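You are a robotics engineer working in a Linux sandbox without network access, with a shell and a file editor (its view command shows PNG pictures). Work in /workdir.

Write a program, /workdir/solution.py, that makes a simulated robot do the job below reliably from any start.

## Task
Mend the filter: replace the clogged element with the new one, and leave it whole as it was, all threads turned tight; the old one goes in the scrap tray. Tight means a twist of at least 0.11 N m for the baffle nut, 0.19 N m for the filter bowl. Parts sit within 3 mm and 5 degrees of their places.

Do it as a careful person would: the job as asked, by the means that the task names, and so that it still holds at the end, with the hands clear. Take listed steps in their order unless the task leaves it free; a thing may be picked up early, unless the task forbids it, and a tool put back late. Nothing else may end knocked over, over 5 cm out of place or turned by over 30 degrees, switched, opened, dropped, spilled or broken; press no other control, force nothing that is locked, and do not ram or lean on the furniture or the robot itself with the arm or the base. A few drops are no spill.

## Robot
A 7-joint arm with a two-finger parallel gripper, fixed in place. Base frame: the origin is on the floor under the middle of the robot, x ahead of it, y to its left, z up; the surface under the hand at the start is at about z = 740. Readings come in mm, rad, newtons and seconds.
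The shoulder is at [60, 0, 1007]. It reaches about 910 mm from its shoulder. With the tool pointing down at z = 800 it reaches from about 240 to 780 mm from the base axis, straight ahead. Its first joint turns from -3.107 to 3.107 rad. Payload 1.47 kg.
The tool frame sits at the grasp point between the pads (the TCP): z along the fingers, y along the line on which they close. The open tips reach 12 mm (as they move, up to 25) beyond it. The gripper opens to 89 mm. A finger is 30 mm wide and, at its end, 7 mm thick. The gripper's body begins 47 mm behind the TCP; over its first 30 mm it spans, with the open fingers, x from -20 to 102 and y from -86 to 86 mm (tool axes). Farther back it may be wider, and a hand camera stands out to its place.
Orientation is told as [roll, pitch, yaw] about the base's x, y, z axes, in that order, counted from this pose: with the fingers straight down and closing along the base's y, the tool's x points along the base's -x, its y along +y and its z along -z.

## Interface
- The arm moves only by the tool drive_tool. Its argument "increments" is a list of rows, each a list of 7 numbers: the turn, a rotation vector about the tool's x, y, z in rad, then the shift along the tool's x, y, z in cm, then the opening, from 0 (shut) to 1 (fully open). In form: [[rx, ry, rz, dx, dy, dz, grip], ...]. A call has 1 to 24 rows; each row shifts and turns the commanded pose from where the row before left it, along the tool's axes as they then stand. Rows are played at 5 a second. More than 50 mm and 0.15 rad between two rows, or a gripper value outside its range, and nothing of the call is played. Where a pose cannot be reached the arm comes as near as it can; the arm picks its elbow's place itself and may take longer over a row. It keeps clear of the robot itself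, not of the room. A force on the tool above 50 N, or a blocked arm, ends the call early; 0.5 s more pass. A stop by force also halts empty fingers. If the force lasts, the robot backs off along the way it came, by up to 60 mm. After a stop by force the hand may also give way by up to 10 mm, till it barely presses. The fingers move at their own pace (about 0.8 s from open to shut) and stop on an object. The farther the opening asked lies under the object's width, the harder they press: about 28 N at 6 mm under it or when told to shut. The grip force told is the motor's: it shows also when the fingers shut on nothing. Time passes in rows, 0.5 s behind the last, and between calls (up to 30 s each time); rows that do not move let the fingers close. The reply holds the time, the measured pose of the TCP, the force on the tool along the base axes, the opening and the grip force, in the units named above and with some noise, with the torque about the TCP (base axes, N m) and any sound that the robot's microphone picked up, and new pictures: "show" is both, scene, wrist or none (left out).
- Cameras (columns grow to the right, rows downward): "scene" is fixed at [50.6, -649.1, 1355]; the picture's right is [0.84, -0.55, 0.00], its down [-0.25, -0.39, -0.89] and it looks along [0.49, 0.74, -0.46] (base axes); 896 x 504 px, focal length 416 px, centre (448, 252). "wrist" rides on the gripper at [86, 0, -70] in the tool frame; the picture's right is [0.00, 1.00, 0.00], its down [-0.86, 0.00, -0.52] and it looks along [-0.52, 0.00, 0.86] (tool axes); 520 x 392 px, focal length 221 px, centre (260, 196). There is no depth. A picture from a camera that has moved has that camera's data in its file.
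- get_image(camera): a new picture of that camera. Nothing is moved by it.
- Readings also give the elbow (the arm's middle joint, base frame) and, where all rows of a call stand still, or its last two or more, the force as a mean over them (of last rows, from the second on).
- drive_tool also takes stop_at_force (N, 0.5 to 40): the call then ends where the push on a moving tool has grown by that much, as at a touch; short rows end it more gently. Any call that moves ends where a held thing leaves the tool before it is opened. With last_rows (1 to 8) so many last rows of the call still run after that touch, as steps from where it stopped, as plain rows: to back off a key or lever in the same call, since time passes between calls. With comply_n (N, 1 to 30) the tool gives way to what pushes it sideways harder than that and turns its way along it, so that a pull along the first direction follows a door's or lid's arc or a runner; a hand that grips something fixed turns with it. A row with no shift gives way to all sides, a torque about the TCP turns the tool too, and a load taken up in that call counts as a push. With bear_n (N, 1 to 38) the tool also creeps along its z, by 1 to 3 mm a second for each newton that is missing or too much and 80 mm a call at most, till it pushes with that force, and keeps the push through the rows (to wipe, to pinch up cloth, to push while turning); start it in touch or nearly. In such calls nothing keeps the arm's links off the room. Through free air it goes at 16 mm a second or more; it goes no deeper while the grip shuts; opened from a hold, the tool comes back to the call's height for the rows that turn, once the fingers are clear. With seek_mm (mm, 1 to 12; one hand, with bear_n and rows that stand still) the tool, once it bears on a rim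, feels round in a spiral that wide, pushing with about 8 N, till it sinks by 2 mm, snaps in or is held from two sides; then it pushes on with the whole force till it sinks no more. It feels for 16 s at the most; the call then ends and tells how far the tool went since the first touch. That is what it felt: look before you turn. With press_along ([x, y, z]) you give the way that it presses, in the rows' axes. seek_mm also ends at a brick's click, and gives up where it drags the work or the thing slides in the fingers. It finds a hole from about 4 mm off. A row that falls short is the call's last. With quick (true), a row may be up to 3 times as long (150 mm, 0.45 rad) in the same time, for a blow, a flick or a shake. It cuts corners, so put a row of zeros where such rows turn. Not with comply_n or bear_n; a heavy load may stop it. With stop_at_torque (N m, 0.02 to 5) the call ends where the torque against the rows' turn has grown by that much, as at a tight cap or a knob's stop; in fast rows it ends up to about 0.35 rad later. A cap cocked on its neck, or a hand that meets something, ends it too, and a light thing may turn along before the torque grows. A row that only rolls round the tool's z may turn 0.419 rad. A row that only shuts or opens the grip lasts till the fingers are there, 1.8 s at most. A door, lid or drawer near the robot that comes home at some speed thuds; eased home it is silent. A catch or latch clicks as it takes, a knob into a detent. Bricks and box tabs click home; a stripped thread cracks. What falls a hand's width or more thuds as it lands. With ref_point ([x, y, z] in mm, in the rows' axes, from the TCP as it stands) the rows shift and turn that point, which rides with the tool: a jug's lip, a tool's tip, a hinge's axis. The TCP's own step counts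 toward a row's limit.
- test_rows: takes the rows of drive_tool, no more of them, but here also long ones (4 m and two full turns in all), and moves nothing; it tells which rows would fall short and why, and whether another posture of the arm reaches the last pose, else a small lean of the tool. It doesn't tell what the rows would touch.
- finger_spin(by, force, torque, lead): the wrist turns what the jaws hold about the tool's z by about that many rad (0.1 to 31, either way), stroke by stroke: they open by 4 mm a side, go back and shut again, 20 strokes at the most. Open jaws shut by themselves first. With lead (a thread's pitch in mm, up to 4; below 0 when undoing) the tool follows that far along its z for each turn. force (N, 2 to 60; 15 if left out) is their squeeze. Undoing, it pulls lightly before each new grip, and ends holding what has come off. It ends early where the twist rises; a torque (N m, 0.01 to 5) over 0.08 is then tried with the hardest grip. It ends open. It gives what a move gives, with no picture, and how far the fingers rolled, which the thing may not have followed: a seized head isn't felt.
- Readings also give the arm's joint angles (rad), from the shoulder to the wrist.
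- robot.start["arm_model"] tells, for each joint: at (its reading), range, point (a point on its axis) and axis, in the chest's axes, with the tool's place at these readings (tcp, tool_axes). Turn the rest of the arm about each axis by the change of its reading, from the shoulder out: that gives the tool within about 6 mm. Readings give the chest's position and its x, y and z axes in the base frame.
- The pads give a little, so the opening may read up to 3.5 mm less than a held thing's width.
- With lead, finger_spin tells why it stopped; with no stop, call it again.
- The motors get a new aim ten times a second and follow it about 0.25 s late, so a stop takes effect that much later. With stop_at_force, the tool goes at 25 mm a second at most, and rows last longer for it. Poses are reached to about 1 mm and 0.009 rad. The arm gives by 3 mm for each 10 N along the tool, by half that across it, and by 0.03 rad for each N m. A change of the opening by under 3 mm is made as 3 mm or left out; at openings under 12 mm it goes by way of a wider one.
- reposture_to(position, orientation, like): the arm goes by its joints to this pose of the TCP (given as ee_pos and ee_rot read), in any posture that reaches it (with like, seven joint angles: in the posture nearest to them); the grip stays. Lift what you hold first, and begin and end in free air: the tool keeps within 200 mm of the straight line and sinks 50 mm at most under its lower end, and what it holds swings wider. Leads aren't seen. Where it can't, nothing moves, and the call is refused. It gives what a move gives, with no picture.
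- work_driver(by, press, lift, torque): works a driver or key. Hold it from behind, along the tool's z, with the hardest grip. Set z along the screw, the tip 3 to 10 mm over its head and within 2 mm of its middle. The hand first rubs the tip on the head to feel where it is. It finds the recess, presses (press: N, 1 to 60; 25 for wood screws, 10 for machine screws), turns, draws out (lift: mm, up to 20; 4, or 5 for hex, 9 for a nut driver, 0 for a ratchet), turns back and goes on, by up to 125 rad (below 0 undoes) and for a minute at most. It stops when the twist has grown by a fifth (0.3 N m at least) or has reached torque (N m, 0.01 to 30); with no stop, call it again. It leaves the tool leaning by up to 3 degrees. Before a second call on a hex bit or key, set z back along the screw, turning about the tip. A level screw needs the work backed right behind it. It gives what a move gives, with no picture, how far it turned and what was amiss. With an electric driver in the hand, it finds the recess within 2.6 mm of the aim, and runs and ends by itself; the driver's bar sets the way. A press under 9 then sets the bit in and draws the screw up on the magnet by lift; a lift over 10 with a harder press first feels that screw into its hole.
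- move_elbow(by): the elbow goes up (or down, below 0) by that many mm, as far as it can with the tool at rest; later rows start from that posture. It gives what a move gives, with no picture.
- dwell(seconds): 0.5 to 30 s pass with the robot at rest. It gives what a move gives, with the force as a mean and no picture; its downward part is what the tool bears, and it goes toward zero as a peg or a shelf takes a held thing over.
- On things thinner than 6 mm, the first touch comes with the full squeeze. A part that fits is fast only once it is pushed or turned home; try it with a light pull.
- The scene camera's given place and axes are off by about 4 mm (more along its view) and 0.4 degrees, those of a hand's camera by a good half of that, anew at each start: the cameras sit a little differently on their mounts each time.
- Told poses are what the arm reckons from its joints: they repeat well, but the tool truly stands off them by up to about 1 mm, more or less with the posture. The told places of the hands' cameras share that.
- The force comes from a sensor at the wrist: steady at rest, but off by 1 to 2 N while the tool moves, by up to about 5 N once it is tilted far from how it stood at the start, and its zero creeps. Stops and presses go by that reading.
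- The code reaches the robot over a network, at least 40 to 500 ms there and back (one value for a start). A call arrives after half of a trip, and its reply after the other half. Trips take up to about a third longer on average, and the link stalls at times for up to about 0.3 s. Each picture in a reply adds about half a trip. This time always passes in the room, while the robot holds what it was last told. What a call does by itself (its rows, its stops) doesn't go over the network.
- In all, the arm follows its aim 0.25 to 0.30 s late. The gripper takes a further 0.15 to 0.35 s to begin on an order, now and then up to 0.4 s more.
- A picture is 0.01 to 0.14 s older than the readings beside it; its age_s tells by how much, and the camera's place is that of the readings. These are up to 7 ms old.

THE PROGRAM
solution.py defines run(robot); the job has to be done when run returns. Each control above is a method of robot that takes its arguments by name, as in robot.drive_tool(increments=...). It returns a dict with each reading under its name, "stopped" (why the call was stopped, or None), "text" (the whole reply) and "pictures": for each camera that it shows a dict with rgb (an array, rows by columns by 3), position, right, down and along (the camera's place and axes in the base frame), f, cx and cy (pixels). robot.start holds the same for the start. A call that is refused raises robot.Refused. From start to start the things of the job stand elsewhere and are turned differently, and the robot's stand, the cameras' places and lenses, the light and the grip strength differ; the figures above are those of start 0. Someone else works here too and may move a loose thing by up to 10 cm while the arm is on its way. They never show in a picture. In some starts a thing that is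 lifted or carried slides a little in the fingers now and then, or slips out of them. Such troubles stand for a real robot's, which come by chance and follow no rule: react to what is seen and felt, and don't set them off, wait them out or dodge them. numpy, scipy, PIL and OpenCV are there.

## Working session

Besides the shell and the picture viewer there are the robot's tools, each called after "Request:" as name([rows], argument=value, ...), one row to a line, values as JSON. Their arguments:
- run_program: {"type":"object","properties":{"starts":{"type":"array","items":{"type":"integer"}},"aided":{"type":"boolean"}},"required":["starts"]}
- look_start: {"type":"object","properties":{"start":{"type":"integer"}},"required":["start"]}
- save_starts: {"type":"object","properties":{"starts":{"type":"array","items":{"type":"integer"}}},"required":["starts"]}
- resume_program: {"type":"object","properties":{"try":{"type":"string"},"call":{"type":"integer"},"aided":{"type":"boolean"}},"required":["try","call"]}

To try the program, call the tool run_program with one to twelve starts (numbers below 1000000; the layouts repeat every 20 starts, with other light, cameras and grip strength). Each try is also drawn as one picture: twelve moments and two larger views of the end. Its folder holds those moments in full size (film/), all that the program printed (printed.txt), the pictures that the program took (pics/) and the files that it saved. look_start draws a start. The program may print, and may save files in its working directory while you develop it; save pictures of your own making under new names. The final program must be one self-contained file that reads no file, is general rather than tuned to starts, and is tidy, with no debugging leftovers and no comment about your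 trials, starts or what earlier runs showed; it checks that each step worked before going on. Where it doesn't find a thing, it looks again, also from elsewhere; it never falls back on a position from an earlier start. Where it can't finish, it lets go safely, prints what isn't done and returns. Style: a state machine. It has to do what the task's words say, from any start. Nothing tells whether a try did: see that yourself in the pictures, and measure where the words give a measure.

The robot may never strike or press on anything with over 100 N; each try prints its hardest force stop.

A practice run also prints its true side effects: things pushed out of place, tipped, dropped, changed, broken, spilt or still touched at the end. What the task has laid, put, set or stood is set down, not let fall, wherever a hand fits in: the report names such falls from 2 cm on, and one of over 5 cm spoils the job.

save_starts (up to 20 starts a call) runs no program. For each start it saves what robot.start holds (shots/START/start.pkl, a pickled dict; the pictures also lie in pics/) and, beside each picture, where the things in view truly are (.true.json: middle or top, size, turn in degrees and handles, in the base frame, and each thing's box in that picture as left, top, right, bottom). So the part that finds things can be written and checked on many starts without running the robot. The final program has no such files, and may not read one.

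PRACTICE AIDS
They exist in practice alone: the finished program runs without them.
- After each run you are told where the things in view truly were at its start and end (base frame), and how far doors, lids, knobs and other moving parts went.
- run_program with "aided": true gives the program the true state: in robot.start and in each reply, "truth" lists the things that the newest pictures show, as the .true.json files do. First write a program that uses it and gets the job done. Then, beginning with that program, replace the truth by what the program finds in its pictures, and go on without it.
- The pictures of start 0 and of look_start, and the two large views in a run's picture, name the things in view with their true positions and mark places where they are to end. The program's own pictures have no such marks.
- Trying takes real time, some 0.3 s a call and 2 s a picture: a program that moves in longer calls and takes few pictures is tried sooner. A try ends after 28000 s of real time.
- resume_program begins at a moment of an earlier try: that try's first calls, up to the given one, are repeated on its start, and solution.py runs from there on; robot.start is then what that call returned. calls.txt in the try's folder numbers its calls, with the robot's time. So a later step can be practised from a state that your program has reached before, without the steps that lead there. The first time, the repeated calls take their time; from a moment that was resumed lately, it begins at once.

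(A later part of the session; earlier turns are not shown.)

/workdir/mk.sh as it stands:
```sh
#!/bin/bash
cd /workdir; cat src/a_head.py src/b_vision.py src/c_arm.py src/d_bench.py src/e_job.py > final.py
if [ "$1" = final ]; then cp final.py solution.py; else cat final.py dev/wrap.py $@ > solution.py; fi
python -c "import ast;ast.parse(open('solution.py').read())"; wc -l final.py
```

```bash
cd /workdir && cat src/c_arm.py src/d_bench.py
```

```text
# ---------------------------------------------------------------- the arm

class Trouble(Exception):
    """A step did not work; the job can go on from a fresh look."""


def rest_yaw(position):
    """The tool's yaw here with the last joint in the middle of its range."""
    return np.arctan2(position[1], position[0] - SHOULDER_X) + np.pi


def tool_pose(position, roll=0.0, lean=(0.0, 0.0, 0.0)):
    """The tool pointing down, rolled from its rest yaw and then leant by a level rotation vector."""
    return pose_of(turn(lean) @ turn((rest_yaw(position) - roll) * UP) @ TOOL_DOWN, position)


def roll_and_lean(pose):
    back = -pose[:3, 2]
    lean = unit(np.cross(UP, back)) * np.arccos(np.clip(back[2], -1, 1))
    upright = turn(-lean) @ pose[:3, :3] @ TOOL_DOWN
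    return wrap(rest_yaw(pose[:3, 3]) - np.arctan2(upright[1, 0], upright[0, 0])), lean


def shifted(pose, shift):
    return pose_of(pose[:3, :3], pose[:3, 3] + shift)


def at_height(pose, height):
    return shifted(pose, (height - pose[2, 3]) * UP)


def step_between(start, end):
    """The turn and the shift from one pose to the next, in the first one's axes."""
    step = np.linalg.inv(start) @ end
    return Rotation.from_matrix(step[:3, :3]).as_rotvec(), step[:3, 3]


class Arm:
    """The robot's controls in terms of poses in the base frame."""

    def __init__(self, robot):
        self.robot = robot
        self.camera_shift = np.zeros(3)
        self.load_width = None
        self.note(robot.start)
        self.aim, self.opening = self.pose, self.width

    def note(self, reply):
        self.pose = pose_of(Rotation.from_euler("xyz", reply["ee_rot"]).as_matrix() @ TOOL_DOWN, reply["ee_pos"])
        self.width, self.joints = reply["width"], reply["joint angles"]
        return reply.get("stopped") or ""

    def path(self, start, goal, step=40.0, swing=0.13):
        """Poses along the straight line to the goal; the roll stays within the last joint's range."""
        (roll, lean), (last_roll, last_lean) = roll_and_lean(start), roll_and_lean(goal)
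        if abs(roll) > 2.2 and roll * self.joints[-1] < 0:
            roll -= np.sign(roll) * 2 * np.pi
        if abs(last_roll) > 2.8 and abs(last_roll - roll) > 5.9:
            last_roll = roll + wrap(last_roll - roll)
        a, b = start[:3, 3], goal[:3, 3]
        angle = abs(last_roll - roll) + abs(wrap(rest_yaw(b) - rest_yaw(a))) + np.linalg.norm(last_lean - lean)
        count = int(max(np.linalg.norm(b - a) / step, angle / swing)) + 1
        return [tool_pose(a + t * (b - a), roll + t * (last_roll - roll), lean + t * (last_lean - lean))
                for t in np.arange(1, count + 1) / count]

    def rows(self, poses):
        steps = [step_between(a, b) for a, b in zip([self.aim] + poses, poses)]
        return [[*map(float, swing), *map(float, shift / 10), min(float(self.opening) / STROKE, 1.0)]
                for swing, shift in steps]

    def drive(self, poses, **options):
        """Go through these poses.  True if a touch that was asked for ended the way early."""
        for first in range(0, len(poses), 24):
            batch = poses[first:first + 24]
            self.reply = self.robot.drive_tool(increments=self.rows(batch), **options)
            stopped = self.note(self.reply)
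            swing, shift = (np.linalg.norm(part) for part in step_between(batch[-1], self.pose))
            self.aim = self.pose if stopped or shift > 1.2 or swing > 0.015 else batch[-1]
            if self.load_width and ("left the tool" in stopped or self.width < self.load_width - 12):
                self.load_width = None
                raise Trouble("it slipped out of the fingers")
            if "asked" in stopped:
                return True
            if stopped or ((shift > 10 or swing > 0.1) and "bear_n" not in options):
                raise Trouble(stopped or "the arm fell short")
        return False

    def move(self, goal, step=40.0, guard=None):
        """Go straight to the goal.  True if the force grew by the guard on the way."""
        return self.drive(self.path(self.aim, goal, step), **({"stop_at_force": guard} if guard else {}))

    def reaches(self, *goals):
        poses = [self.aim]
        for goal in goals:
            poses += self.path(poses[-1], goal, step=150, swing=0.7)
        return len(poses) <= 25 and "fall short" not in self.robot.test_rows(increments=self.rows(poses[1:]))["text"]

    def set_jaws(self, opening):
        self.opening, self.load_width = opening, None
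        self.drive([self.aim])

    def spin(self, **options):
        """Turn what is between the jaws.  Why that stopped, and how far the fingers rolled."""
        self.load_width = None
        reply = self.robot.finger_spin(**options)
        stopped = self.note(reply)
        self.aim, self.opening = self.pose, 0.0 if "still held" in stopped else self.width
        return stopped, reply.get("fingers rolled") or 0.0

    def square_up(self, position):
        """Go to this place in free air with the elbow on top and the wrist unwound."""
        goal = tool_pose(position)
        rotation = Rotation.from_matrix(goal[:3, :3] @ TOOL_DOWN).as_euler("xyz")
        try:
            self.note(self.robot.reposture_to(position=position.tolist(), orientation=rotation.tolist(),
                                              like=[float(rest_yaw(position) - np.pi), 0.1, 0, 2.0, 0, 1.5, 0]))
            self.aim = self.pose
        except self.robot.Refused:
            self.move(goal)

    def look(self):
        self.drive([self.aim] * 2, show="wrist")
        return View(self.reply["pictures"]["wrist"],
                    [carry_points(self.pose, block) for block in jaw_blocks(self.width)],
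                    self.pose[:3, :3] @ self.camera_shift)


# ---------------------------------------------------------------- the bench and what is on it

class Part:
    """A part of the filter, and where it was last seen.

    seat: height of its foot over the bench when it is in place; grip: of the TCP over its foot.
    width: where it is gripped standing; hold: from its centre to where it is gripped lying.
    pitch, thread, twist: its thread's pitch and length, and the torque that it is tightened to.
    """

    def __init__(self, name, shape, seat, grip, width, hold, pitch=0.0, thread=0.0, twist=0.0):
        self.name, self.shape, self.seat, self.grip, self.width, self.hold = name, shape, seat, grip, width, hold
        self.pitch, self.thread, self.twist = pitch, thread, twist
        self.centre, self.axis, self.tight = None, UP, False

    def seen(self, centre, axis):
        either_way_up = not self.pitch
        self.centre, self.axis = centre, -axis if either_way_up and axis[2] < 0 else axis

    @property
    def foot(self):
        return self.centre - self.axis * self.shape.height / 2

    @property
    def upright(self):
        return self.axis[2] > 0.9


class Tray(namedtuple("Tray", "centre axes half")):
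    """The scrap tray: its middle on the bench, the directions of its sides and half their lengths."""

    def beyond(self, points):
        """How far these points lie outside the rim; negative inside."""
        return (np.abs((points - self.centre) @ self.axes.T) - self.half).max(-1)


def find_tray(view, top):
    red = cv2.morphologyEx(np.uint8(view.colours["red"] > 0.5), cv2.MORPH_CLOSE, np.ones((7, 7)))
    outlines, _ = cv2.findContours(red, cv2.RETR_EXTERNAL, cv2.CHAIN_APPROX_SIMPLE)
    for outline in sorted(outlines, key=cv2.contourArea, reverse=True)[:3]:
        rim = view.on_level(outline[:, 0], top + TRAY_HEIGHT - 4)
        (x, y), size, degrees = cv2.minAreaRect(np.float32(rim[:, :2]))
        if 88 < min(size) < 122 and 108 < max(size) < 142 and np.hypot(x, y) < REACH:
            return Tray(np.array([x, y, top]), level(np.radians([degrees, degrees + 90])), np.array(size) / 2)
    return None


class Bench:
    """Heights of the things round the filter, carved from pictures that show bare bench behind them."""

    CELL, SPAN, LEVELS = 5.0, 560.0, np.arange(0, 290, 10.0)

    def __init__(self, middle):
        self.middle, self.top = middle, middle[2]
        marks = np.arange(-self.SPAN, self.SPAN, self.CELL)
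        self.cells = (middle + grid(marks, marks, [0.0])).reshape(len(marks), len(marks), 3)
        self.from_filter = np.linalg.norm(self.cells - middle, axis=2)
        self.carved = np.zeros((len(self.LEVELS),) + self.from_filter.shape, bool)
        self.tracked = self.from_filter < 95
        self.refused = np.zeros_like(self.tracked)

    def raise_by(self, height):
        self.top += height
        self.middle, self.cells = self.middle + height * UP, self.cells + height * UP

    def index(self, points):
        cell = np.round((points[..., :2] - self.cells[0, 0, :2]) / self.CELL).astype(int)
        return tuple(np.moveaxis(np.clip(cell, 0, len(self.cells) - 1), -1, 0))

    def near(self, point, distance):
        return np.linalg.norm(flat(self.cells - point), axis=2) < distance

    def carve(self, view):
        unknown = ~self.carved[0]
        for carved, height in zip(self.carved, self.LEVELS):
            carved[unknown] |= view.read(view.bare, view.project(self.cells[unknown] + height * UP)) > 0.5

    def hull(self, places):
        mask = np.zeros(self.tracked.shape, np.uint8)
        return cv2.fillConvexPoly(mask, cv2.convexHull(np.int32(places[:, ::-1])), 1) > 0

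    def heights(self, tray, parts):
        """The top of whatever stands on each cell, grown a little sideways."""
        heights = np.cumprod(~self.carved, axis=0).sum(0) * 10.0
        bare = np.argwhere(self.carved[0])
        before_bench = self.hull(np.vstack([bare, self.index(np.zeros(3))])) & ~self.hull(bare)
        heights[before_bench | self.tracked] = 0
        heights[(self.from_filter < 95) & ~self.carved[0]] = PLATE_HEIGHT
        for radius, height in HEAD_STEPS:
            heights[self.from_filter < radius] = height
        if tray:
            beyond = tray.beyond(self.cells)
            heights = np.maximum(heights, np.select([beyond < -7, beyond < 0], [TRAY_FLOOR, TRAY_HEIGHT]))
        for part in parts:
            points = part.shape.points(part.centre, part.axis)
            np.maximum.at(heights, self.index(points), points[:, 2] - self.top)
        return self.top + cv2.dilate(heights, cv2.getStructuringElement(cv2.MORPH_CROSS, (3, 3)))

    def free_spot(self, heights, near):
        """A place on the bare bench close to this one, with room for the hand all round."""
        def room(taken):
            return cv2.distanceTransform(np.uint8(~taken), cv2.DIST_L2, 5) * self.CELL

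        speckless = cv2.morphologyEx(np.uint8(self.carved[0]), cv2.MORPH_CLOSE, np.ones((3, 3))) > 0
        low = room(~speckless | self.refused | (heights > self.top + 12))
        high = room(heights > self.top + 65)
        reach = np.linalg.norm(flat(self.cells) - [SHOULDER_X, 0, 0], axis=2)
        cost = (np.linalg.norm(flat(self.cells - near), axis=2) + 40 * np.maximum(45 - low, 0)
                + 3 * np.maximum(85 - low, 0) + 6 * np.maximum(125 - high, 0)
                + 3 * np.maximum(np.abs(reach - 490) - 90, 0))
        return self.cells.reshape(-1, 3)[cost.argmin()].copy()
```

```bash
cd /workdir && sed -n 1,330p src/e_job.py
```

```text
# ---------------------------------------------------------------- the job

ASIDE, SCRAP, FILTER = "set aside", "put in the scrap tray", "fitted"
MAYBE, SURE = 0.2, 0.31

Grasp = namedtuple("Grasp", "pose opening width hinge")


class Mender:
    """A state machine: each state is a method that does one step, checks it and returns the next state."""

    def __init__(self, robot):
        self.arm = Arm(robot)
        self.bowl = Part("filter bowl", BOWL_SHAPE, 48, 84, 51, 29, pitch=2.0, thread=4.0, twist=0.30)
        self.nut = Part("baffle nut", NUT_SHAPE, 98, 30.5, 26, 0, pitch=1.0, thread=6.0, twist=0.20)
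        self.old = Part("clogged element", tube("brown"), 60, 42, 28, 6)
        self.new = Part("new element", tube("white"), 60, 42, 28, 6)
        self.steps = [(self.bowl, ASIDE), (self.nut, ASIDE), (self.old, SCRAP),
                      (self.new, FILTER), (self.nut, FILTER), (self.bowl, FILTER), (self.old, SCRAP)]
        self.top = NOMINAL_TOP
        self.bench = self.tray = self.in_hand = self.hinge = None
        self.rounds = 0

    @property
    def part(self):
        return self.steps[0][0]

    @property
    def goal(self):
        return self.steps[0][1]

    def run(self):
        state, troubles = self.survey, 0
        while state:
            try:
                state = state()
            except (Trouble, self.arm.robot.Refused) as trouble:
                print(f"{self.part.name}: {trouble}")
                troubles += 1
                state = self.recover if troubles < 30 else self.stop(None)

    # ------------------------------------------------------------ getting about

    def heights(self, without=None):
        return self.bench.heights(self.tray, [part for part in (self.bowl, self.nut, self.old, self.new)
                                              if part.centre is not None and part is not without])

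    def load_points(self):
        return self.part.shape.points(*self.in_hand) if self.arm.load_width else np.zeros((0, 3))

    def overlap(self, heights, pose, points):
        """How far these points of the tool frame reach down into things; negative if they clear them."""
        points = carry_points(pose, points)
        return (heights[self.bench.index(points)] - points[:, 2]).max()

    def route(self, goal):
        """Corners of a way up, across and down to the goal, which is raised until it clears things too."""
        arm = self.arm
        if self.bench is None:
            height = max(arm.aim[2, 3], goal[2, 3])
        else:
            heights = self.heights(self.part if arm.load_width else None)
            points = np.vstack([hand_points(arm.width), self.load_points()])
            across = [at_height(pose, 0) for pose in [arm.aim] + arm.path(arm.aim, goal, step=12, swing=0.12)]
            needs = [min(self.overlap(heights, pose, points) + 14, self.top + SURVEY_HEIGHT) for pose in across]
            goal = at_height(goal, max(goal[2, 3], needs[-1]))
            height = max(needs + [goal[2, 3]])
            if not arm.load_width and np.linalg.norm(flat(goal[:3, 3] - arm.aim[:3, 3])) > 40:
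                height = max(height, self.top + 150)
        return at_height(arm.aim, max(height, arm.aim[2, 3])), at_height(goal, height), goal

    def travel(self, goal, opening=None):
        arm = self.arm
        up, over, goal = self.route(goal)
        if up[2, 3] > arm.aim[2, 3] + 1:
            arm.move(up, step=20)
        if not arm.load_width and abs(arm.joints[2]) > 1.0:
            arm.move(at_height(arm.aim, self.top + SURVEY_HEIGHT))
            arm.square_up(at_height(goal, self.top + SURVEY_HEIGHT)[:3, 3])
        if opening:
            arm.opening = opening
        arm.move(over, step=25 if arm.load_width else 40)
        if over[2, 3] > goal[2, 3] + 1:
            self.lower(goal)

    def lower(self, goal):
        """Go down to the goal, feeling for anything in the way once the hand is low."""
        arm = self.arm
        if not arm.load_width and arm.aim[2, 3] > max(goal[2, 3], self.top + 170) + 5:
            arm.move(at_height(goal, max(goal[2, 3], self.top + 170)))
        if arm.aim[2, 3] > goal[2, 3] + 0.5 and arm.move(goal, step=8, guard=5):
            raise Trouble("something is in the way")

    def first_reachable(self, poses):
        """Index of the first of these low poses that the arm can go down to."""
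        for index, pose in enumerate(poses[:30]):
            if self.arm.reaches(*self.route(pose)[:2], pose):
                return index
        raise Trouble("it is out of reach")

    def look_from(self, position, roll=0.0):
        reach = np.linalg.norm(flat(position) - [SHOULDER_X, 0, 0])
        position = position + level(rest_yaw(position)) * (reach - np.clip(reach, 280, 700))
        self.travel(tool_pose(position, roll), None if self.arm.load_width else STROKE)
        view = self.arm.look()
        if self.bench:
            self.bench.carve(view)
        return view

    def survey_place(self, heading, reach=580):
        return level(heading) * reach + [SHOULDER_X, 0, self.top + SURVEY_HEIGHT]

    # ------------------------------------------------------------ finding things

    def places(self, middle, distance, step=4.0):
        marks = np.arange(-distance, distance + 1, step)
        places = grid(marks, marks, [self.top]) + flat(middle)
        return places[(np.linalg.norm(flat(places - middle), axis=1) <= distance)
                      & (np.linalg.norm(flat(places), axis=1) < REACH)]

    def on_filter(self, part):
        return part.upright and np.linalg.norm(flat(part.centre - self.bench.middle)) < 12

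    def seek(self, part, views, middle, distance):
        """The best match for the part near a place: at rest on the bench, or on the filter's axis."""
        shape = part.shape
        fits = [shape.search(views, self.places(middle, distance, 4.0 if distance < 200 else 6.0))]
        if np.linalg.norm(flat(middle - self.bench.middle)) < distance + 10:
            centres = self.bench.middle + np.outer(np.arange(50, 125, 2.0) - 4 + shape.height / 2, UP)
            fits.append(shape.best_of(views, centres, np.tile(UP, (len(centres), 1)),
                                      lambda centre, axis: shape.refine(views, centre, axis, np.eye(3))))
        return max(fits, key=lambda fit: fit.score)

    def confirm(self, part, place):
        """Look at a place from several sides until two pictures agree on the part's pose."""
        shape, last_view, last_fit, misses = part.shape, None, None, 0
        for roll in (-0.7, 0.7, 2.1, 0.0, -2.1):
            height = np.clip(place[2] + shape.height / 2 + 70, self.top + 170, self.top + 240)
            view = self.look_from(flat(place) + height * UP, roll)
            fit = self.seek(part, [view], place, 135)
            if fit.score < MAYBE:
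                misses += 1
                if misses == 2 + bool(last_fit):
                    break
                continue
            if last_fit and np.linalg.norm(fit.centre - last_fit.centre) < 20:
                views = [last_view, view]
                rest = self.seek(part, views, (fit.centre + last_fit.centre) / 2, 20)
                free = max((self.free_fit(shape, views, guess) for guess in (rest, fit, last_fit)),
                           key=lambda found: found.score)
                best = free if free.score > 1.15 * rest.score else rest
                if best.score > SURE:
                    return best
            last_view, last_fit, place = view, fit, fit.centre
        return None

    @staticmethod
    def free_fit(shape, views, guess):
        side = unit(np.cross(guess.axis, np.eye(3)[np.abs(guess.axis).argmin()]))
        return shape.weigh(views, shape.refine(views, guess.centre, guess.axis, np.eye(3),
                                               [side, np.cross(guess.axis, side)], reach=3.0))

    def guesses(self, part):
        """Places worth a close look: where the part was last, then what high views of the bench suggest."""
        if part.centre is not None:
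            yield part.centre
        middle = self.bench.middle if part.centre is None else part.centre
        heading = rest_yaw(middle) - np.pi
        for swing, reach, roll in ((0, 600, 0), (0.5, 580, 0), (-0.5, 580, 0), (0, 480, 2.4), (1.0, 520, 0),
                                   (-1.0, 520, 0), (0.3, 650, -1.6), (-0.3, 650, 1.6)):
            position = self.survey_place(heading + swing, reach)
            fit = self.seek(part, [self.look_from(position, roll)], position, 380)
            if fit.score > MAYBE:
                yield fit.centre

    def see_tray(self, view):
        tray = find_tray(view, self.top)
        self.tray = tray or self.tray
        return tray

    def locate_tray(self):
        """Look at the tray from above; where it was last, else round the filter."""
        heading = rest_yaw(self.bench.middle) - np.pi
        places = [flat(self.tray.centre) + (self.top + 220) * UP] * 2 if self.tray else []
        for roll, position in zip((0, 1.5, 0, 0, 0, 0, 0), places + [self.survey_place(heading + swing)
                                                                     for swing in (0.4, -0.4, 0, 0.9, -0.9)]):
            if self.see_tray(self.look_from(position, roll)):
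                return
        raise Trouble("the scrap tray is not to be seen")

    def measure_load(self):
        """Find how the part sits between the fingers now."""
        shape, view, pose = self.part.shape, self.arm.look(), self.arm.pose
        x, y, z = pose[:3, :3].T
        centre, axis = carry_points(pose, self.in_hand[0]), pose[:3, :3] @ self.in_hand[1]
        centres = centre + grid(np.arange(-6, 7, 1.5), [0], np.arange(-8, 17, 1.5)) @ [x, y, z]
        scores = shape.match([view], centres, np.tile(axis, (len(centres), 1)), 0.8)
        fit = shape.refine([view], centres[scores.argmax()], axis, [x, z], reach=1.0)
        tilted = shape.refine([view], fit.centre, fit.axis, [x, z], [y])
        fit = tilted if tilted.score > 1.12 * fit.score else fit
        if fit.score < 0.12:
            raise Trouble("it can't be made out in the fingers")
        self.in_hand = (fit.centre - pose[:3, 3]) @ pose[:3, :3], fit.axis @ pose[:3, :3]
        self.track_load()

    def track_load(self):
        self.part.seen(carry_points(self.arm.pose, self.in_hand[0]), self.arm.pose[:3, :3] @ self.in_hand[1])

    # ------------------------------------------------------------ states: survey

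    def survey(self):
        """Sweep the bench for the filter, starting where the hand is."""
        arm = self.arm
        start = rest_yaw(arm.pose[:3, 3]) - np.pi
        arm.opening = STROKE
        arm.move(at_height(arm.aim, max(arm.aim[2, 3], self.top + SURVEY_HEIGHT)))
        for heading in sorted(np.arange(-1.1, 1.7, 0.45), key=lambda heading: abs(heading - start - 0.5)):
            position = self.survey_place(heading)
            arm.square_up(position)
            fit = BOWL_SHAPE.search([arm.look()], self.places(position, 330) + self.bowl.seat * UP, BOWL_SHAPE.rests[:1])
            if fit.score > MAYBE and self.calibrate(fit.centre):
                return self.map_bench
        return self.stop("the filter was not found")

    def calibrate(self, centre):
        """Find the filter's axis from all sides, and with it how far the camera sits off its told place."""
        shape, arm = BOWL_SHAPE, self.arm
        arm.camera_shift = np.zeros(3)
        view = self.look_from(centre + 170 * UP)
        guesses = centre + grid(*[np.arange(-30, 31, 3.0)] * 3)
        fit = shape.best_of([view], guesses, np.tile(UP, (len(guesses), 1)),
                            lambda centre, axis: shape.refine([view], centre, axis, np.eye(3)))
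        if fit.score < SURE:
            return False
        views, mounts = [], []
        for roll, back in ((-2.3, 0), (-0.8, 0), (-0.8, 80), (0.8, 80), (0.8, 0), (2.3, 0)):
            views.append(self.look_from(fit.centre + 100 * UP - back * tool_pose(fit.centre, roll)[:3, 0], roll))
            mounts.append(arm.pose[:3, :3])
        centre = shape.refine(views, fit.centre, UP, np.eye(3), reach=4.0).centre
        terms, seen = [np.eye(5)[2:] / 10], [np.zeros(3)]
        for view, mount in zip(views, mounts):
            fit = shape.refine([view], centre, UP, np.eye(3)[:2], reach=3.0)
            ray = fit.centre + 30 * UP - view.eye
            if fit.score > SURE:
                terms.append(np.hstack([np.eye(2), np.outer(ray[:2] / ray[2], mount[2]) - mount[:2]]))
                seen.append(fit.centre[:2])
        solution = np.linalg.lstsq(np.vstack(terms), np.concatenate(seen), rcond=None)[0]
        if len(terms) < 6 or np.abs(np.vstack(terms) @ solution - np.concatenate(seen)).max() > 2.5:
            return False
        arm.camera_shift = solution[2:]
        self.top = centre[2] - shape.height / 2 - self.bowl.seat
        self.bench = Bench(np.array([*solution[:2], self.top]))
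        for part in (self.bowl, self.nut, self.old):
            part.seen(self.bench.middle + (part.seat + part.shape.height / 2) * UP, UP)
        for view in views:
            self.bench.carve(view)
        return True

    def map_bench(self):
        """Find the tray, the new element and the free room, then feel for the bench's true height."""
        arm, bench = self.arm, self.bench
        heading = rest_yaw(bench.middle) - np.pi
        views = [self.look_from(self.survey_place(heading + swing, reach))
                 for swing, reach in ((-0.45, 580), (0, 640), (0, 480), (0.45, 580))]
        fit = self.seek(self.new, views[1:3], bench.middle, 350)
        if fit.score > MAYBE:
            self.new.seen(fit.centre, fit.axis)
            bench.tracked |= bench.near(fit.centre, 32)
        if not any(self.see_tray(view) for view in views[::-1]):
            self.locate_tray()
        bench.tracked |= self.tray.beyond(bench.cells) < 18
        spot = bench.free_spot(self.heights(), bench.middle)
        self.travel(tool_pose(spot + (finger_tip(30) + 14) * UP), 30)
        if not arm.move(shifted(arm.aim, -26 * UP), step=1.2, guard=3):
            bench.refused |= bench.near(spot, 60)
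            raise Trouble("no bench was felt")
        error = arm.pose[2, 3] - finger_tip(arm.width) - self.top
        arm.move(shifted(arm.aim, 30 * UP), step=10)
        arm.camera_shift = arm.camera_shift - error * UP
        self.top += error
        bench.raise_by(error)
        return self.find

    # ------------------------------------------------------------ states: taking a part

    def find(self):
        """See where the part in question is, and choose what to do about it."""
        part = self.part
        fit = next(filter(None, (self.confirm(part, place) for place in self.guesses(part))), None)
        if fit is None:
            return self.stop(f"the {part.name} was not found")
        part.seen(fit.centre, fit.axis)
        if self.goal_met():
            del self.steps[0]
            self.rounds = 0
            return self.find if self.steps else self.stop(None)
        self.rounds += 1
        if self.rounds > 10:
            return self.stop(f"the {part.name} could not be handled")
        return self.unscrew if part.pitch and self.on_filter(part) else self.pick_up

    def goal_met(self):
        part = self.part
        if self.goal == FILTER:
            miss = part.foot - self.bench.middle - part.seat * UP
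            return np.linalg.norm(miss) < 2.5 and part.axis[2] > 0.996 and (part.tight or not part.pitch)
        if self.goal == SCRAP:
            if self.tray.beyond(part.centre) < 120 and not self.on_filter(part) and not self.see_tray(self.arm.look()):
                self.locate_tray()
            return self.tray.beyond(part.centre) < -10 and part.centre[2] < self.top + 28
        return (part.upright and np.linalg.norm(flat(part.centre - self.bench.middle)) > 115
                and self.tray.beyond(part.centre) > part.shape.radius + 15)

    def over_thread(self, rise, roll):
        """The pose that grips the part on the filter's axis, this far above its seat."""
        return tool_pose(self.bench.middle + (self.part.seat + rise + self.part.grip) * UP, roll)

    def unscrew(self):
        arm, part = self.arm, self.part
        rise = max(part.foot[2] - self.top - part.seat, 0.0)
        rise *= rise > 2
        self.travel(self.over_thread(rise + 30, 0.0), part.width + 19)
        self.lower(self.over_thread(rise, 0.0))
        part.tight, most = False, max(rise, part.thread)
        for _ in range(8):
            stopped, rolled = arm.spin(by=-31, force=30, lead=-part.pitch)
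            if "still held" in stopped:
                break
            if "nothing" in stopped:
                raise Trouble(stopped)
```

```bash
cd /workdir && sed -n 331,800p src/e_job.py; cat dev/wrap.py; cat dev/v9.py; cat dev/data.py dev/vis.py dev/show.py
```

```text
            rise = min(rise + abs(rolled) / (2 * np.pi) * part.pitch, most)
            arm.move(self.over_thread(rise, roll_and_lean(arm.aim)[0]), step=3)
            if stopped:
                arm.spin(by=0.8, force=30, torque=part.twist)
        else:
            raise Trouble("it does not come off its thread")
        if abs(arm.width - part.width) > 4:
            raise Trouble("it is not gripped where it should be")
        arm.load_width, self.hinge = arm.width, None
        self.in_hand = (part.grip - part.shape.height / 2) * UP, -UP
        return self.lift

    def grasps(self):
        """Ways to take the part as it rests.  A leaning hand can right it by a quarter turn about the hinge."""
        part = self.part
        if part.upright:
            foot = part.foot
            if self.on_filter(part):
                foot = flat(self.bench.middle) + foot[2] * UP
            return [Grasp(tool_pose(flat(part.centre if part.axis[2] < 0.99 else foot) + (foot[2] + part.grip) * UP, roll),
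                          part.width + spare, part.width, None)
                    for roll in np.linspace(-2.6, 2.6, 21) for spare in (19, 9)]
        width, grasps = 2 * part.shape.radius, []
        if part.axis[2] < -0.8:
            ends = level(np.arange(16) * np.pi / 8)
        else:
            ends = [unit(flat(part.axis))] + ([] if part.pitch else [-unit(flat(part.axis))])
        for end in ends:
            hinge, point = np.cross(end, UP), part.centre + part.hold * end
            for side, lean in ((1, 0), (-1, 0), (1, 0.55), (-1, 1.02)) if self.goal != SCRAP else ((1, 0), (-1, 0)):
                z = -np.cos(lean) * UP - np.sin(lean) * end
                axes = np.column_stack([np.cross(side * hinge, z), side * hinge, z])
                height = max(point[2], self.support() + 2 + 15 * (np.cos(lean) + np.sin(lean)))
                position = flat(point) + height * UP - (finger_tip(width) - 15) * z
                grasps += [Grasp(pose_of(axes, position), width + spare, width, side * np.eye(3)[1] * bool(lean))
                           for spare in (19, 9)]
        return grasps

    def support(self):
        """The height of what the part rests on."""
        return max(self.part.shape.points(self.part.centre, self.part.axis)[:, 2].min(), self.top)

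    def pick_up(self):
        arm, part = self.arm, self.part
        heights = self.heights(part)

        def cost(grasp):
            overlap = self.overlap(heights, grasp.pose, hand_points(grasp.opening))
            merely_moves = grasp.hinge is not None and not grasp.hinge.any()
            roll = abs(roll_and_lean(grasp.pose)[0])
            return (10 * max(overlap, 0) + 0.3 * max(overlap + 12, 0) + roll + 30 * max(roll - 2.7, 0)
                    + 8 * merely_moves + 3 * (grasp.opening < grasp.width + 15))

        grasps = sorted(self.grasps(), key=cost)
        grasp = grasps[self.first_reachable([grasp.pose for grasp in grasps])]
        self.travel(shifted(grasp.pose, 40 * UP), grasp.opening)
        pose = grasp.pose
        if not self.on_filter(part):
            fit = part.shape.refine([arm.look()], part.centre, part.axis, np.eye(3)[:2], reach=1.0)
            if fit.score < MAYBE or np.linalg.norm(fit.centre - part.centre) > 5:
                raise Trouble("it is no longer where it was")
            pose, part.centre = shifted(pose, fit.centre - part.centre), fit.centre
        self.lower(shifted(pose, 8 * UP))
        if arm.move(pose, step=2, guard=3):
            if arm.pose[2, 3] > pose[2, 3] + 5:
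                raise Trouble("the fingers met something")
            arm.move(shifted(arm.aim, 1.5 * UP))
        arm.set_jaws(0.0)
        if not grasp.width - 6 < arm.width < 2 * part.shape.radius + 3:
            raise Trouble("the grip missed it")
        axes = arm.pose[:3, :3]
        self.in_hand = (part.centre - arm.pose[:3, 3]) @ axes * [1, 0, 1], unit(part.axis @ axes * [1, 0, 1])
        arm.load_width, self.hinge = arm.width, grasp.hinge
        return self.lift

    def lift(self):
        """Raise the part straight up until it is clear, and make sure that nothing holds it."""
        arm = self.arm
        if arm.move(self.route(arm.aim)[0], step=10, guard=10):
            arm.set_jaws(arm.width + 16)
            raise Trouble("it is caught")
        self.track_load()
        if self.goal == SCRAP:
            return self.bin
        return self.fit if self.goal == FILTER and self.hinge is None else self.set_down

    # ------------------------------------------------------------ states: putting a part

    def rest_on(self, place, axes):
        """The pose with these axes that holds the part just on top of a place."""
        lowest = (self.load_points() @ axes.T)[:, 2].min()
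        return pose_of(axes, place - flat(axes @ self.in_hand[0]) - lowest * UP)

    def touch_down(self, pose):
        """Lower the part until it rests on something, and let go of it there."""
        arm = self.arm
        if not arm.move(shifted(pose, 12 * UP), step=5, guard=3) and not arm.move(shifted(pose, -9 * UP), 1.5, 3):
            raise Trouble("nothing was felt under it")
        if arm.pose[2, 3] > pose[2, 3] + 20:
            raise Trouble("it met something on the way down")
        self.let_go()
        return self.find

    def let_go(self):
        arm = self.arm
        self.track_load()
        arm.set_jaws(arm.width + 16)
        arm.move(shifted(arm.aim, 35 * UP), step=10)

    def set_down(self):
        """Stand the part on a free spot of the bench, as nearly upright as the grip allows."""
        arm, bench = self.arm, self.bench
        heights = self.heights(self.part)
        spot = bench.free_spot(heights, self.part.centre)
        axes = arm.aim[:3, :3]
        axis = axes @ self.in_hand[1]
        if self.hinge is None:
            axes = turn(np.cross(axis, UP)) @ axes
        else:
            axes = axes @ turn(self.hinge * np.pi / 2)
        points = hand_points(arm.width + 16)

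        def cost(pose):
            roll, lean = roll_and_lean(pose)
            lying = flat(pose[:3, :3] @ self.in_hand[1])
            radial = abs(np.cross(lean, UP) @ level(rest_yaw(spot))) + abs(lying @ level(rest_yaw(spot)))
            overlap = self.overlap(np.where(heights > self.top + 8, heights, 0), pose, points)
            return 10 * max(overlap, 0) + 0.3 * max(overlap + 20, 0) + abs(roll) + 30 * max(abs(roll) - 2.7, 0) + 3 * radial

        poses = sorted((self.rest_on(spot, turn(angle * UP) @ axes) for angle in np.arange(24) * np.pi / 12), key=cost)
        try:
            pose = poses[self.first_reachable(poses)]
            self.travel(shifted(pose, 20 * UP))
            return self.touch_down(pose)
        except Trouble:
            bench.refused |= bench.near(spot, 15 * bool(arm.load_width))
            raise

    def bin(self):
        """Set the part down in the middle of the tray, following the tray if it is moved."""
        arm = self.arm
        for _ in range(5):
            tray = self.tray
            long_side = tray.axes[tray.half.argmax()]
            poses = [self.rest_on(tray.centre + TRAY_FLOOR * UP, np.column_stack([np.cross(y, -UP), y, -UP]))
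                     for y in (long_side, -long_side)]
            pose = min(poses, key=lambda pose: abs(roll_and_lean(pose)[0]))
            self.travel(shifted(pose, (TRAY_HEIGHT + 20) * UP))
            if not self.see_tray(arm.look()):
                self.locate_tray()
            elif np.linalg.norm(self.tray.centre - tray.centre) < 15:
                return self.touch_down(pose)
        raise Trouble("the tray does not stay in its place")

    def upright_over(self, rise, roll):
        """The pose that holds the part upright on the filter's axis, this far above its seat."""
        part = self.part
        axes = tool_pose(self.bench.middle, roll)[:3, :3]
        axes = turn(np.cross(axes @ self.in_hand[1], UP)) @ axes
        return pose_of(axes, self.bench.middle + (part.seat + rise + part.shape.height / 2) * UP - axes @ self.in_hand[0])

    def fit(self):
        """Lower the part over the stud until it rests on its seat or on its thread."""
        arm, part = self.arm, self.part
        roll = -2.2 if part.pitch else 0.0
        clear = self.heights(part)[self.bench.index(self.bench.middle)] - self.top - part.seat + 14
        self.travel(self.upright_over(clear, roll))
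        self.measure_load()
        if self.in_hand[1][2] > -0.99 or abs(self.in_hand[0][0]) > 6:
            return self.set_down
        arm.move(self.upright_over(clear, roll), step=4)
        if not arm.move(self.upright_over(part.thread + 10, roll), step=3, guard=3):
            arm.move(self.upright_over(part.thread - 8, roll), step=1.2, guard=3)
        self.measure_load()
        rise = part.foot[2] - self.top - part.seat
        if rise > part.thread + 6:
            arm.drive([arm.aim] * 3, bear_n=8, seek_mm=4)
            self.track_load()
            arm.move(arm.pose, step=3)
            if part.foot[2] - self.top - part.seat > part.thread + 6:
                raise Trouble("it does not go on")
        if part.pitch:
            return self.start_thread
        self.let_go()
        return self.find

    def start_thread(self):
        """Give the part most of a turn under a light push; a light pull then tells if the thread has caught."""
        arm, part = self.arm, self.part
        about = pose_of(np.eye(3), self.bench.middle)
        poses = [about @ pose_of(turn(-angle * UP), 0) @ np.linalg.inv(about) @ arm.aim
                 for angle in np.linspace(0, 4.4, 25)[1:]]
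        bound = arm.drive(poses, bear_n=4, stop_at_torque=0.6 * part.twist)
        arm.aim = arm.pose
        self.track_load()
        if bound:
            arm.drive(arm.path(arm.aim, self.upright_over(part.foot[2] - self.top - part.seat + 1, -2.7)),
                      stop_at_torque=part.twist)
            raise Trouble("its thread binds")
        if not arm.move(shifted(arm.aim, 6 * UP), step=1, guard=6):
            raise Trouble("its thread has not caught")
        arm.set_jaws(part.width + 14)
        return self.tighten

    def tighten(self):
        arm, part = self.arm, self.part
        rise = part.thread - 0.7 * part.pitch
        for _ in range(6):
            arm.move(self.over_thread(rise, roll_and_lean(arm.aim)[0]), step=3)
            stopped, rolled = arm.spin(by=31, force=30, lead=part.pitch, torque=part.twist)
            rise = max(rise - abs(rolled) / (2 * np.pi) * part.pitch, 0.0)
            if stopped:
                part.tight = "rose to the torque" in stopped
                break
        arm.set_jaws(part.width + 19)
        arm.move(shifted(arm.aim, 35 * UP), step=10)
        part.seen(self.bench.middle + (part.seat + part.shape.height / 2) * UP, UP)
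        return self.find

    # ------------------------------------------------------------ states: trouble and the end

    def recover(self):
        """Get the hand out of the way: with the part if it is still held, else open."""
        arm = self.arm
        if arm.load_width:
            caught = arm.move(self.route(arm.aim)[0], step=10, guard=10)
            self.track_load()
            if not caught:
                return self.set_down
        elif self.in_hand and arm.opening == 0:
            self.part.centre = flat(carry_points(arm.pose, self.in_hand[0])) + (self.top + 20) * UP
            arm.robot.dwell(seconds=3)
        if arm.opening == 0:
            arm.set_jaws(min(max(arm.width, self.part.width) + 16, STROKE))
        arm.move(at_height(arm.aim, max(arm.aim[2, 3], self.top + 180)), step=10, guard=15)
        return self.find if self.bench and self.tray else self.map_bench if self.bench else self.survey

    def stop(self, reason):
        """The last state: set down whatever is held, take the hand away and tell what is left undone."""
        def leave():
            arm = self.arm
            for last_step in (lambda: arm.load_width and self.set_down(),
                              lambda: arm.move(at_height(arm.aim, self.top + SURVEY_HEIGHT), step=25)):
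                try:
                    last_step()
                except (Trouble, arm.robot.Refused) as trouble:
                    print(f"While leaving: {trouble}")
            if self.steps:
                undone = "; ".join(f"{part.name} {goal}" for part, goal in dict.fromkeys(self.steps))
                print(f"Stopped, as {reason or 'too much went wrong'}. Not done: {undone}.")
            else:
                print("The filter is mended and tight, and the clogged element is in the scrap tray.")
        return leave


def run(robot):
    Mender(robot).run()


# ================= development wrapper
import builtins, pickle, time, traceback
np.set_printoptions(suppress=True, precision=1, linewidth=250)
_run = run
class Spy:
    def __init__(s, robot):
        s.r=robot; s.start=robot.start; s.Refused=robot.Refused; s.log=[]; s.f=open('trace.txt','w'); s.n=0; s.T={}; s.state=''; s.clock=0; s.upd(robot.start)
    def w(s,*x): builtins.print(*x,file=s.f,flush=True)
    def upd(s,o):
        for t in o.get('truth') or []: s.T[t['name']]=t
    def __getattr__(s,name):
        def call(**k):
            s.n+=1
            try: o=getattr(s.r,name)(**k)
            except s.Refused as e: s.w('   #%d %s REFUSED %s'%(s.n,name,e)); raise
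            s.upd(o); kk={a:b for a,b in k.items() if a not in('increments','position','orientation','like')}
            if name=='test_rows':
                s.n-=0; s.w('   #%d test %s'%(s.n,o['text'][:150])); return o
            s.clock=o.get('clock',s.clock)
            s.w('   #%d %s%s%s t=%.0f p%s r%s F%s w%s j%s'%(s.n,name[:5],len(k.get('increments',[])) or '',kk or '',s.clock,o.get('ee_pos'),[round(v,2) for v in o.get('ee_rot',[])],o.get('force'),o.get('width'),[round(v,1) for v in o.get('joint angles',[])]),
                *['%s=%s'%(a,str(o[a])[:110]) for a in o if o[a] and a not in('text','clock','ee_pos','ee_rot','force','mean force','ft_torque','width','grip_force','joint angles','elbow','chest position','chest axes','truth','pictures') and not a.startswith('joints allow')])
            for c,pic in o.get('pictures',{}).items():
                q=dict(pic); q['rgb']=cv2.imencode('.png',np.asarray(pic['rgb']))[1]
                s.log.append(dict(tag=s.state,n=s.n,cam=c,pic=q,p=np.array(o['ee_pos']),R=Rotation.from_euler('xyz',o['ee_rot']).as_matrix()@TOOL_DOWN,width=o['width'],truth=o.get('truth'),shift=s.m.arm.camera_shift.copy(),top=s.m.top))
            return o
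        return call
def spy_on(robot):
    spy=Spy(robot); m=Mender(spy); spy.m=m
    def err(part,c):
        t=spy.T.get(part.name); return '' if not t or c is None else 'err %s tilt %s'%(c-t['centre'],t['tilt'])
    def hook(name,after=None,state=False):
        f=getattr(m,name)
        def g(*a,**k):
            if state: spy.state=name+':'+(m.part.name if m.steps else ''); spy.w('STATE',spy.state,m.goal if m.steps else '','t=%.0f'%spy.clock,'cpu %.0f'%time.process_time())
            try: r=f(*a,**k)
            except Trouble as e:
                if state: spy.w('TROUBLE',e)
                raise
            if after: after(r,*a)
            return r
        setattr(m,name,g)
    for n in 'survey find unscrew pick_up lift set_down bin fit start_thread tighten recover'.split(): hook(n,state=True)
    hook('map_bench',lambda r:spy.w('  MAP top %.1f shift'%m.top,m.arm.camera_shift,'tray',m.tray.centre,m.tray.half*2,spy.T.get('scrap',{}).get('top'),'new',m.new.centre,err(m.new,m.new.centre)),state=True)
    hook('calibrate',lambda r,c:spy.w('  CAL',r,c,m.bench and m.bench.middle,m.arm.camera_shift,err(m.bowl,m.bowl.centre)))
    hook('seek',lambda r,part,v,*a:spy.w('  seek',len(v),r.centre,np.round(r.axis,2).tolist(),'%.2f'%r.score,err(part,r.centre)))
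    hook('confirm',lambda r,part,p:spy.w('  CONFIRM',part.name,r and (r.centre,np.round(r.axis,2).tolist(),round(float(r.score),2),err(part,r.centre))))
    hook('measure_load',lambda r:spy.w('  LOAD',m.in_hand[0],np.round(m.in_hand[1],3).tolist(),'foot',m.part.foot-m.bench.middle-m.part.seat*UP,err(m.part,m.part.centre)))
    hook('see_tray',lambda r,v:spy.w('  tray',r and (r.centre,r.half*2),spy.T.get('scrap',{}).get('top')))
    return spy,m
def run(robot):
    spy,m=spy_on(robot)
    try:
        if 'inject' in globals(): inject(spy,m)
        else: m.run()
    except Exception:
        spy.w(traceback.format_exc()); raise
    finally:
        spy.w('END t=%.0f cpu %.0f'%(spy.clock,time.process_time()))
        pickle.dump(spy.log,open('log.pkl','wb'))
        if m.bench: np.savez_compressed('map.npz',h=m.heights()-m.top,bare=m.bench.carved[0],mid=m.bench.middle)
from data import *
exec(open('/workdir/final.py').read())
from vis import cview,overlay,SH,CAL
it=[]
for r in ['009_start3','009_start1','011_start10','011_start23','011_start16','009_start6']:
    L=load(r); c=np.array(tr(L[1],'filter bowl')['centre']); B=Bench(flat(c)+740*UP)
    for i,l in enumerate(L[:8]):
        v=View(l['pic'],[b@l['R'].T+l['p'] for b in jaw_blocks(l['width'])]); B.carve(v)
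        if i in(1,): it.append((r,np.uint8(l['pic']['rgb']*(1-0.4*v.bare[...,None]*[1,0,1])))); tray=find_tray(v,740); print(r,tray and (tray.centre,tray.half*2),tr(l,'scrap'))
    B.tracked|=tray.beyond(B.cells)<18
    H=B.heights(tray,[])-740; sp=B.free_spot(H+740,B.middle); im=cv2.applyColorMap(np.uint8(np.clip(np.sqrt(H)*15,0,255)),cv2.COLORMAP_VIRIDIS)[...,::-1].copy(); im[B.carved[0]&(H==0)]=200
    i,j=B.index(sp); cv2.circle(im,(int(j),int(i)),3,(255,0,0),-1); i,j=B.index(np.zeros(3)); cv2.circle(im,(int(j),int(i)),3,(255,0,255),-1); print(sp)
    it.append((r,cv2.resize(im[::-1,::-1],(392,392),interpolation=cv2.INTER_NEAREST)))
sheet(it,4,0.75)
import pickle,glob,numpy as np,cv2,os
from show import sheet
GOOD=['009_start%d'%i for i in range(10)]+['011_start%d'%i for i in (10,11,12,13,14,15,16,17,18,19,23,28)]
def load(run): return pickle.load(open(f'/workdir/runs/{run}/log.pkl','rb'))
def tr(l,name):
    for t in l['truth'] or []:
        if t['name']==name: return t
def proj(pic,P):
    d=np.array(P,float)-np.array(pic['position']); z=d@np.array(pic['along'])
    return np.stack([pic['cx']+pic['f']*(d@np.array(pic['right']))/z, pic['cy']+pic['f']*(d@np.array(pic['down']))/z],-1),z
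def crop(l,name,half,out=260):
    t=tr(l,name); uv,z=proj(l['pic'],t['centre']); h=half*l['pic']['f']/z; s=out/(2*h)
    M=np.array([[s,0,out/2-s*uv[0]],[0,s,out/2-s*uv[1]]])
    return cv2.warpAffine(l['pic']['rgb'],M,(out,out),flags=cv2.INTER_CUBIC),M
import sys,time
from data import *
exec(open('/workdir/src/a_head.py').read()+open('/workdir/src/b_vision.py').read())
np.set_printoptions(suppress=True,precision=2,linewidth=200)
SH={'filter bowl':BOWL_SHAPE,'baffle nut':NUT_SHAPE,'new element':tube('white'),'clogged element':tube('brown')}
def view(l,shift=(0,0,0)):
    return View(l['pic'],[b@l['R'].T+l['p'] for b in jaw_blocks(l['width'])] if l['cam']=='wrist' else [],l['R']@np.array(shift,float))
def overlay(l,v,S,fit,half=None,out=300,gain=1.5):
    half=half or max(S.radius,S.height/2)*1.5
    uv=v.project(fit.centre); h=half*v.focal/((fit.centre-v.eye)@v.axes[2]); s=out/(2*h)
    M=np.array([[s,0,out/2-s*uv[0]],[0,s,out/2-s*uv[1]]])
    im=cv2.warpAffine(l['pic']['rgb'],M,(out,out),flags=cv2.INTER_CUBIC); im=np.uint8(np.clip(im*gain,0,255))
    P,sh=S.outline(v,fit.centre[None],fit.axis[None])
    for p in P[0][sh[0]>0.4].mean(1):
        q=M@[*p,1]; cv2.circle(im,tuple(np.int32(np.round(q*8))),9,(255,255,0),-1,cv2.LINE_AA,3)
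    return im
CAL=pickle.load(open('/workdir/dev/cal.pkl','rb')) if os.path.exists('/workdir/dev/cal.pkl') else {}
def cview(r,l,rot=True):
    x=CAL[r]; p=dict(l['pic'])
    if rot:
        A=turn(x[3:]/1000)@np.array([p['right'],p['down'],p['along']]); p['right'],p['down'],p['along']=A
    return View(p,[b@l['R'].T+l['p'] for b in jaw_blocks(l['width'])],l['R']@x[:3])
import sys,pickle,numpy as np,cv2
def load(run): return pickle.load(open(f'/workdir/runs/{run}/log.pkl','rb'))
def sheet(items,cols,sc=1.0,out='/workdir/pics/m.png',crop=None):
    ims=[]
    for lab,im in items:
        if crop: im=im[crop[1]:crop[3],crop[0]:crop[2]]
        im=cv2.resize(np.ascontiguousarray(im),None,fx=sc,fy=sc,interpolation=cv2.INTER_AREA if sc<1 else cv2.INTER_CUBIC)
        if im.ndim==2: im=np.dstack([im]*3)
        cv2.putText(im,lab,(2,11),cv2.FONT_HERSHEY_SIMPLEX,0.4,(255,255,0),1); ims.append(im)
    h=max(i.shape[0] for i in ims); w=max(i.shape[1] for i in ims)
    M=np.zeros((h*((len(ims)+cols-1)//cols),w*cols,3),np.uint8)
    for k,i in enumerate(ims): M[(k//cols)*h:(k//cols)*h+i.shape[0],(k%cols)*w:(k%cols)*w+i.shape[1]]=i
    cv2.imwrite(out,M[:,:,::-1])
```

```bash
cd /workdir/dev && sed -i 's/    B.tracked|=tray.beyond(B.cells)<18/    if tray: B.tracked|=tray.beyond(B.cells)<18/' v9.py && time python v9.py
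```

```text
009_start3 (array([278.78, 635.76, 740.  ]), array([100.42, 126.  ])) {'name': 'scrap', 'top': [279.0, 633.0, 744.0], 'size': [114.0, 94.0], 'yaw': -45.0}
[344. 385. 740.]
009_start1 (array([546.2 , 394.35, 740.  ]), array([100.24, 121.42])) {'name': 'scrap', 'top': [545.0, 400.0, 744.0], 'size': [114.0, 94.0], 'yaw': -90.0}
[570.  50. 740.]
011_start10 (array([450.44, 154.55, 740.  ]), array([104.37, 118.08])) {'name': 'scrap', 'top': [447.0, 158.0, 744.0], 'size': [114.0, 94.0], 'yaw': -77.0}
[575.  45. 740.]
011_start23 (array([281.37, 634.25, 740.  ]), array([ 98.72, 123.97])) {'name': 'scrap', 'top': [279.0, 633.0, 744.0], 'size': [114.0, 94.0], 'yaw': -45.0}
[314. 415. 740.]
011_start16 None {'name': 'scrap', 'top': [645.0, 450.0, 744.0], 'size': [114.0, 94.0], 'yaw': -90.0}
[520. 185. 740.]
009_start6 (array([548.57, 448.95, 740.  ]), array([123.6 , 100.09])) {'name': 'scrap', 'top': [545.0, 450.0, 744.0], 'size': [114.0, 94.0], 'yaw': -90.0}
[550.  95. 740.]
real	0m9.138s
user	0m7.580s
sys	0m0.270s
```

View /workdir/pics/m.png

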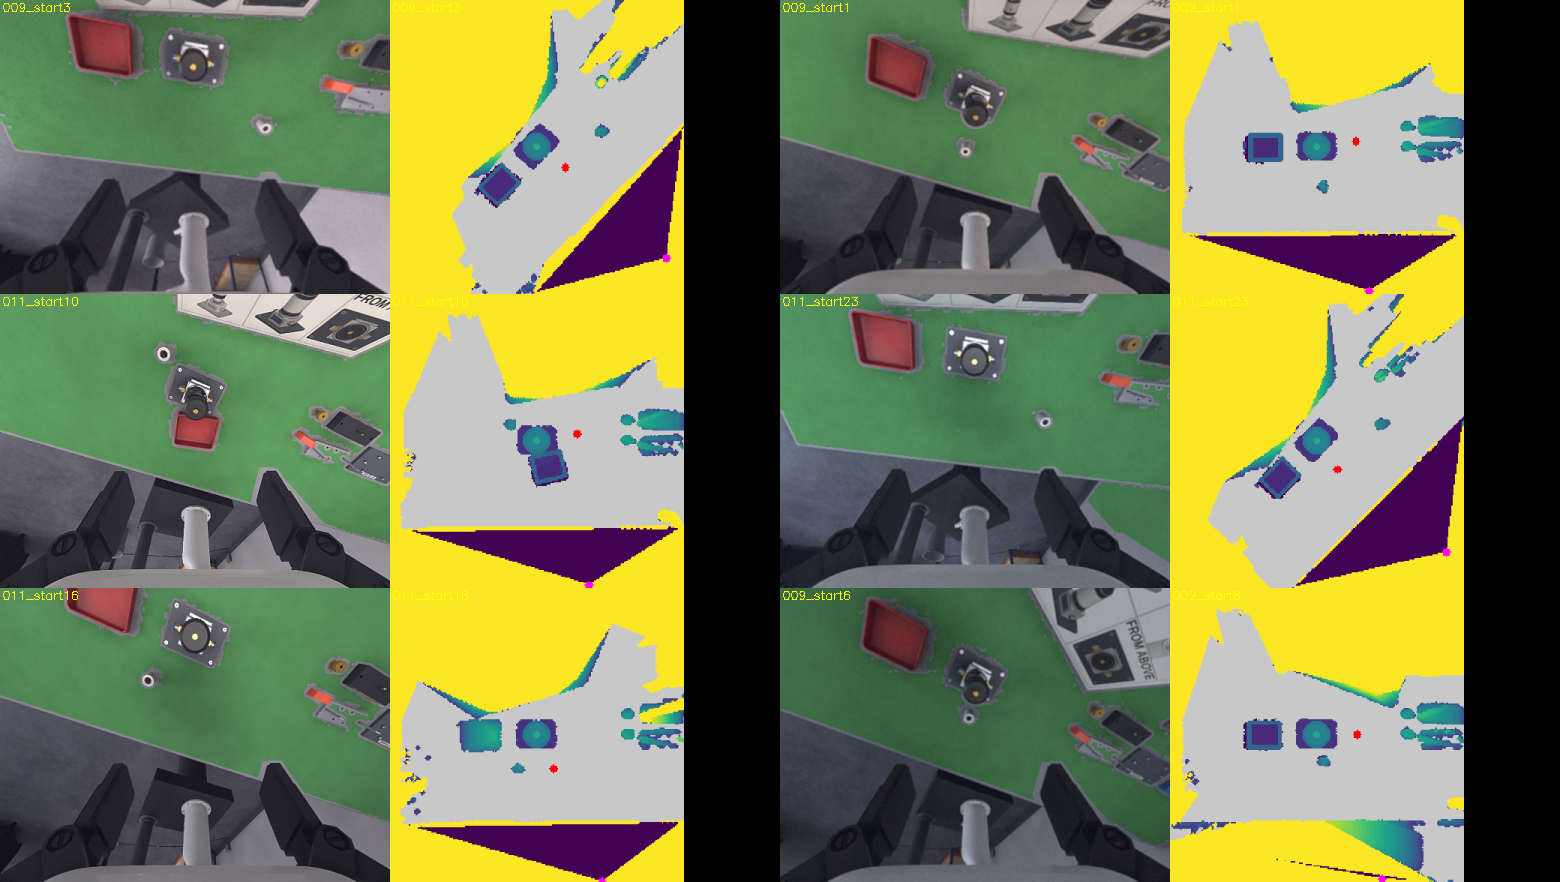

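```bash
cd /workdir && ./mk.sh
```

```text
1156 final.py
```

Request:
run_program(starts=[0], aided=true)

```text
start 0: the program ran to its end; ended at 114 s after 48 calls; force stops 0; side effects: none; picture: runs/017_start0/film.png
truly, at the start (base frame, mm): new element middle [407.0, 313.0, 759.0], turned 60.0 degrees; baffle nut middle [550.0, 250.0, 846.0], turned -90.0 degrees; filter bowl middle [550.0, 250.0, 838.0], turned -90.0 degrees; clogged element middle [550.0, 250.0, 819.0], turned -90.0 degrees; scrap top [545.0, 450.0, 744.0], turned -90.0 degrees; gripper finger middle [550.0, -98.0, 770.0], turned -90.0 degrees; arm plate middle [530.0, -220.0, 780.0], turned -87.0 degrees; knurled nut middle [625.0, -95.0, 755.0], turned -90.0 degrees; servo drive middle [625.0, -220.0, 764.0], turned -92.0 degrees
truly, at the end (base frame, mm): new element middle [407.0, 313.0, 759.0], turned 60.0 degrees; baffle nut middle [550.0, 250.0, 846.0], turned -90.0 degrees; filter bowl middle [550.0, 250.0, 838.0], turned -90.0 degrees; clogged element middle [550.0, 250.0, 819.0], turned -90.0 degrees; scrap top [545.0, 450.0, 744.0], turned -90.0 degrees
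Stopped, as the filter was not found. Not done: filter bowl set aside; baffle nut set aside; clogged element put in the scrap tray; new element fitted; baffle nut fitted; filter bowl fitted.
```

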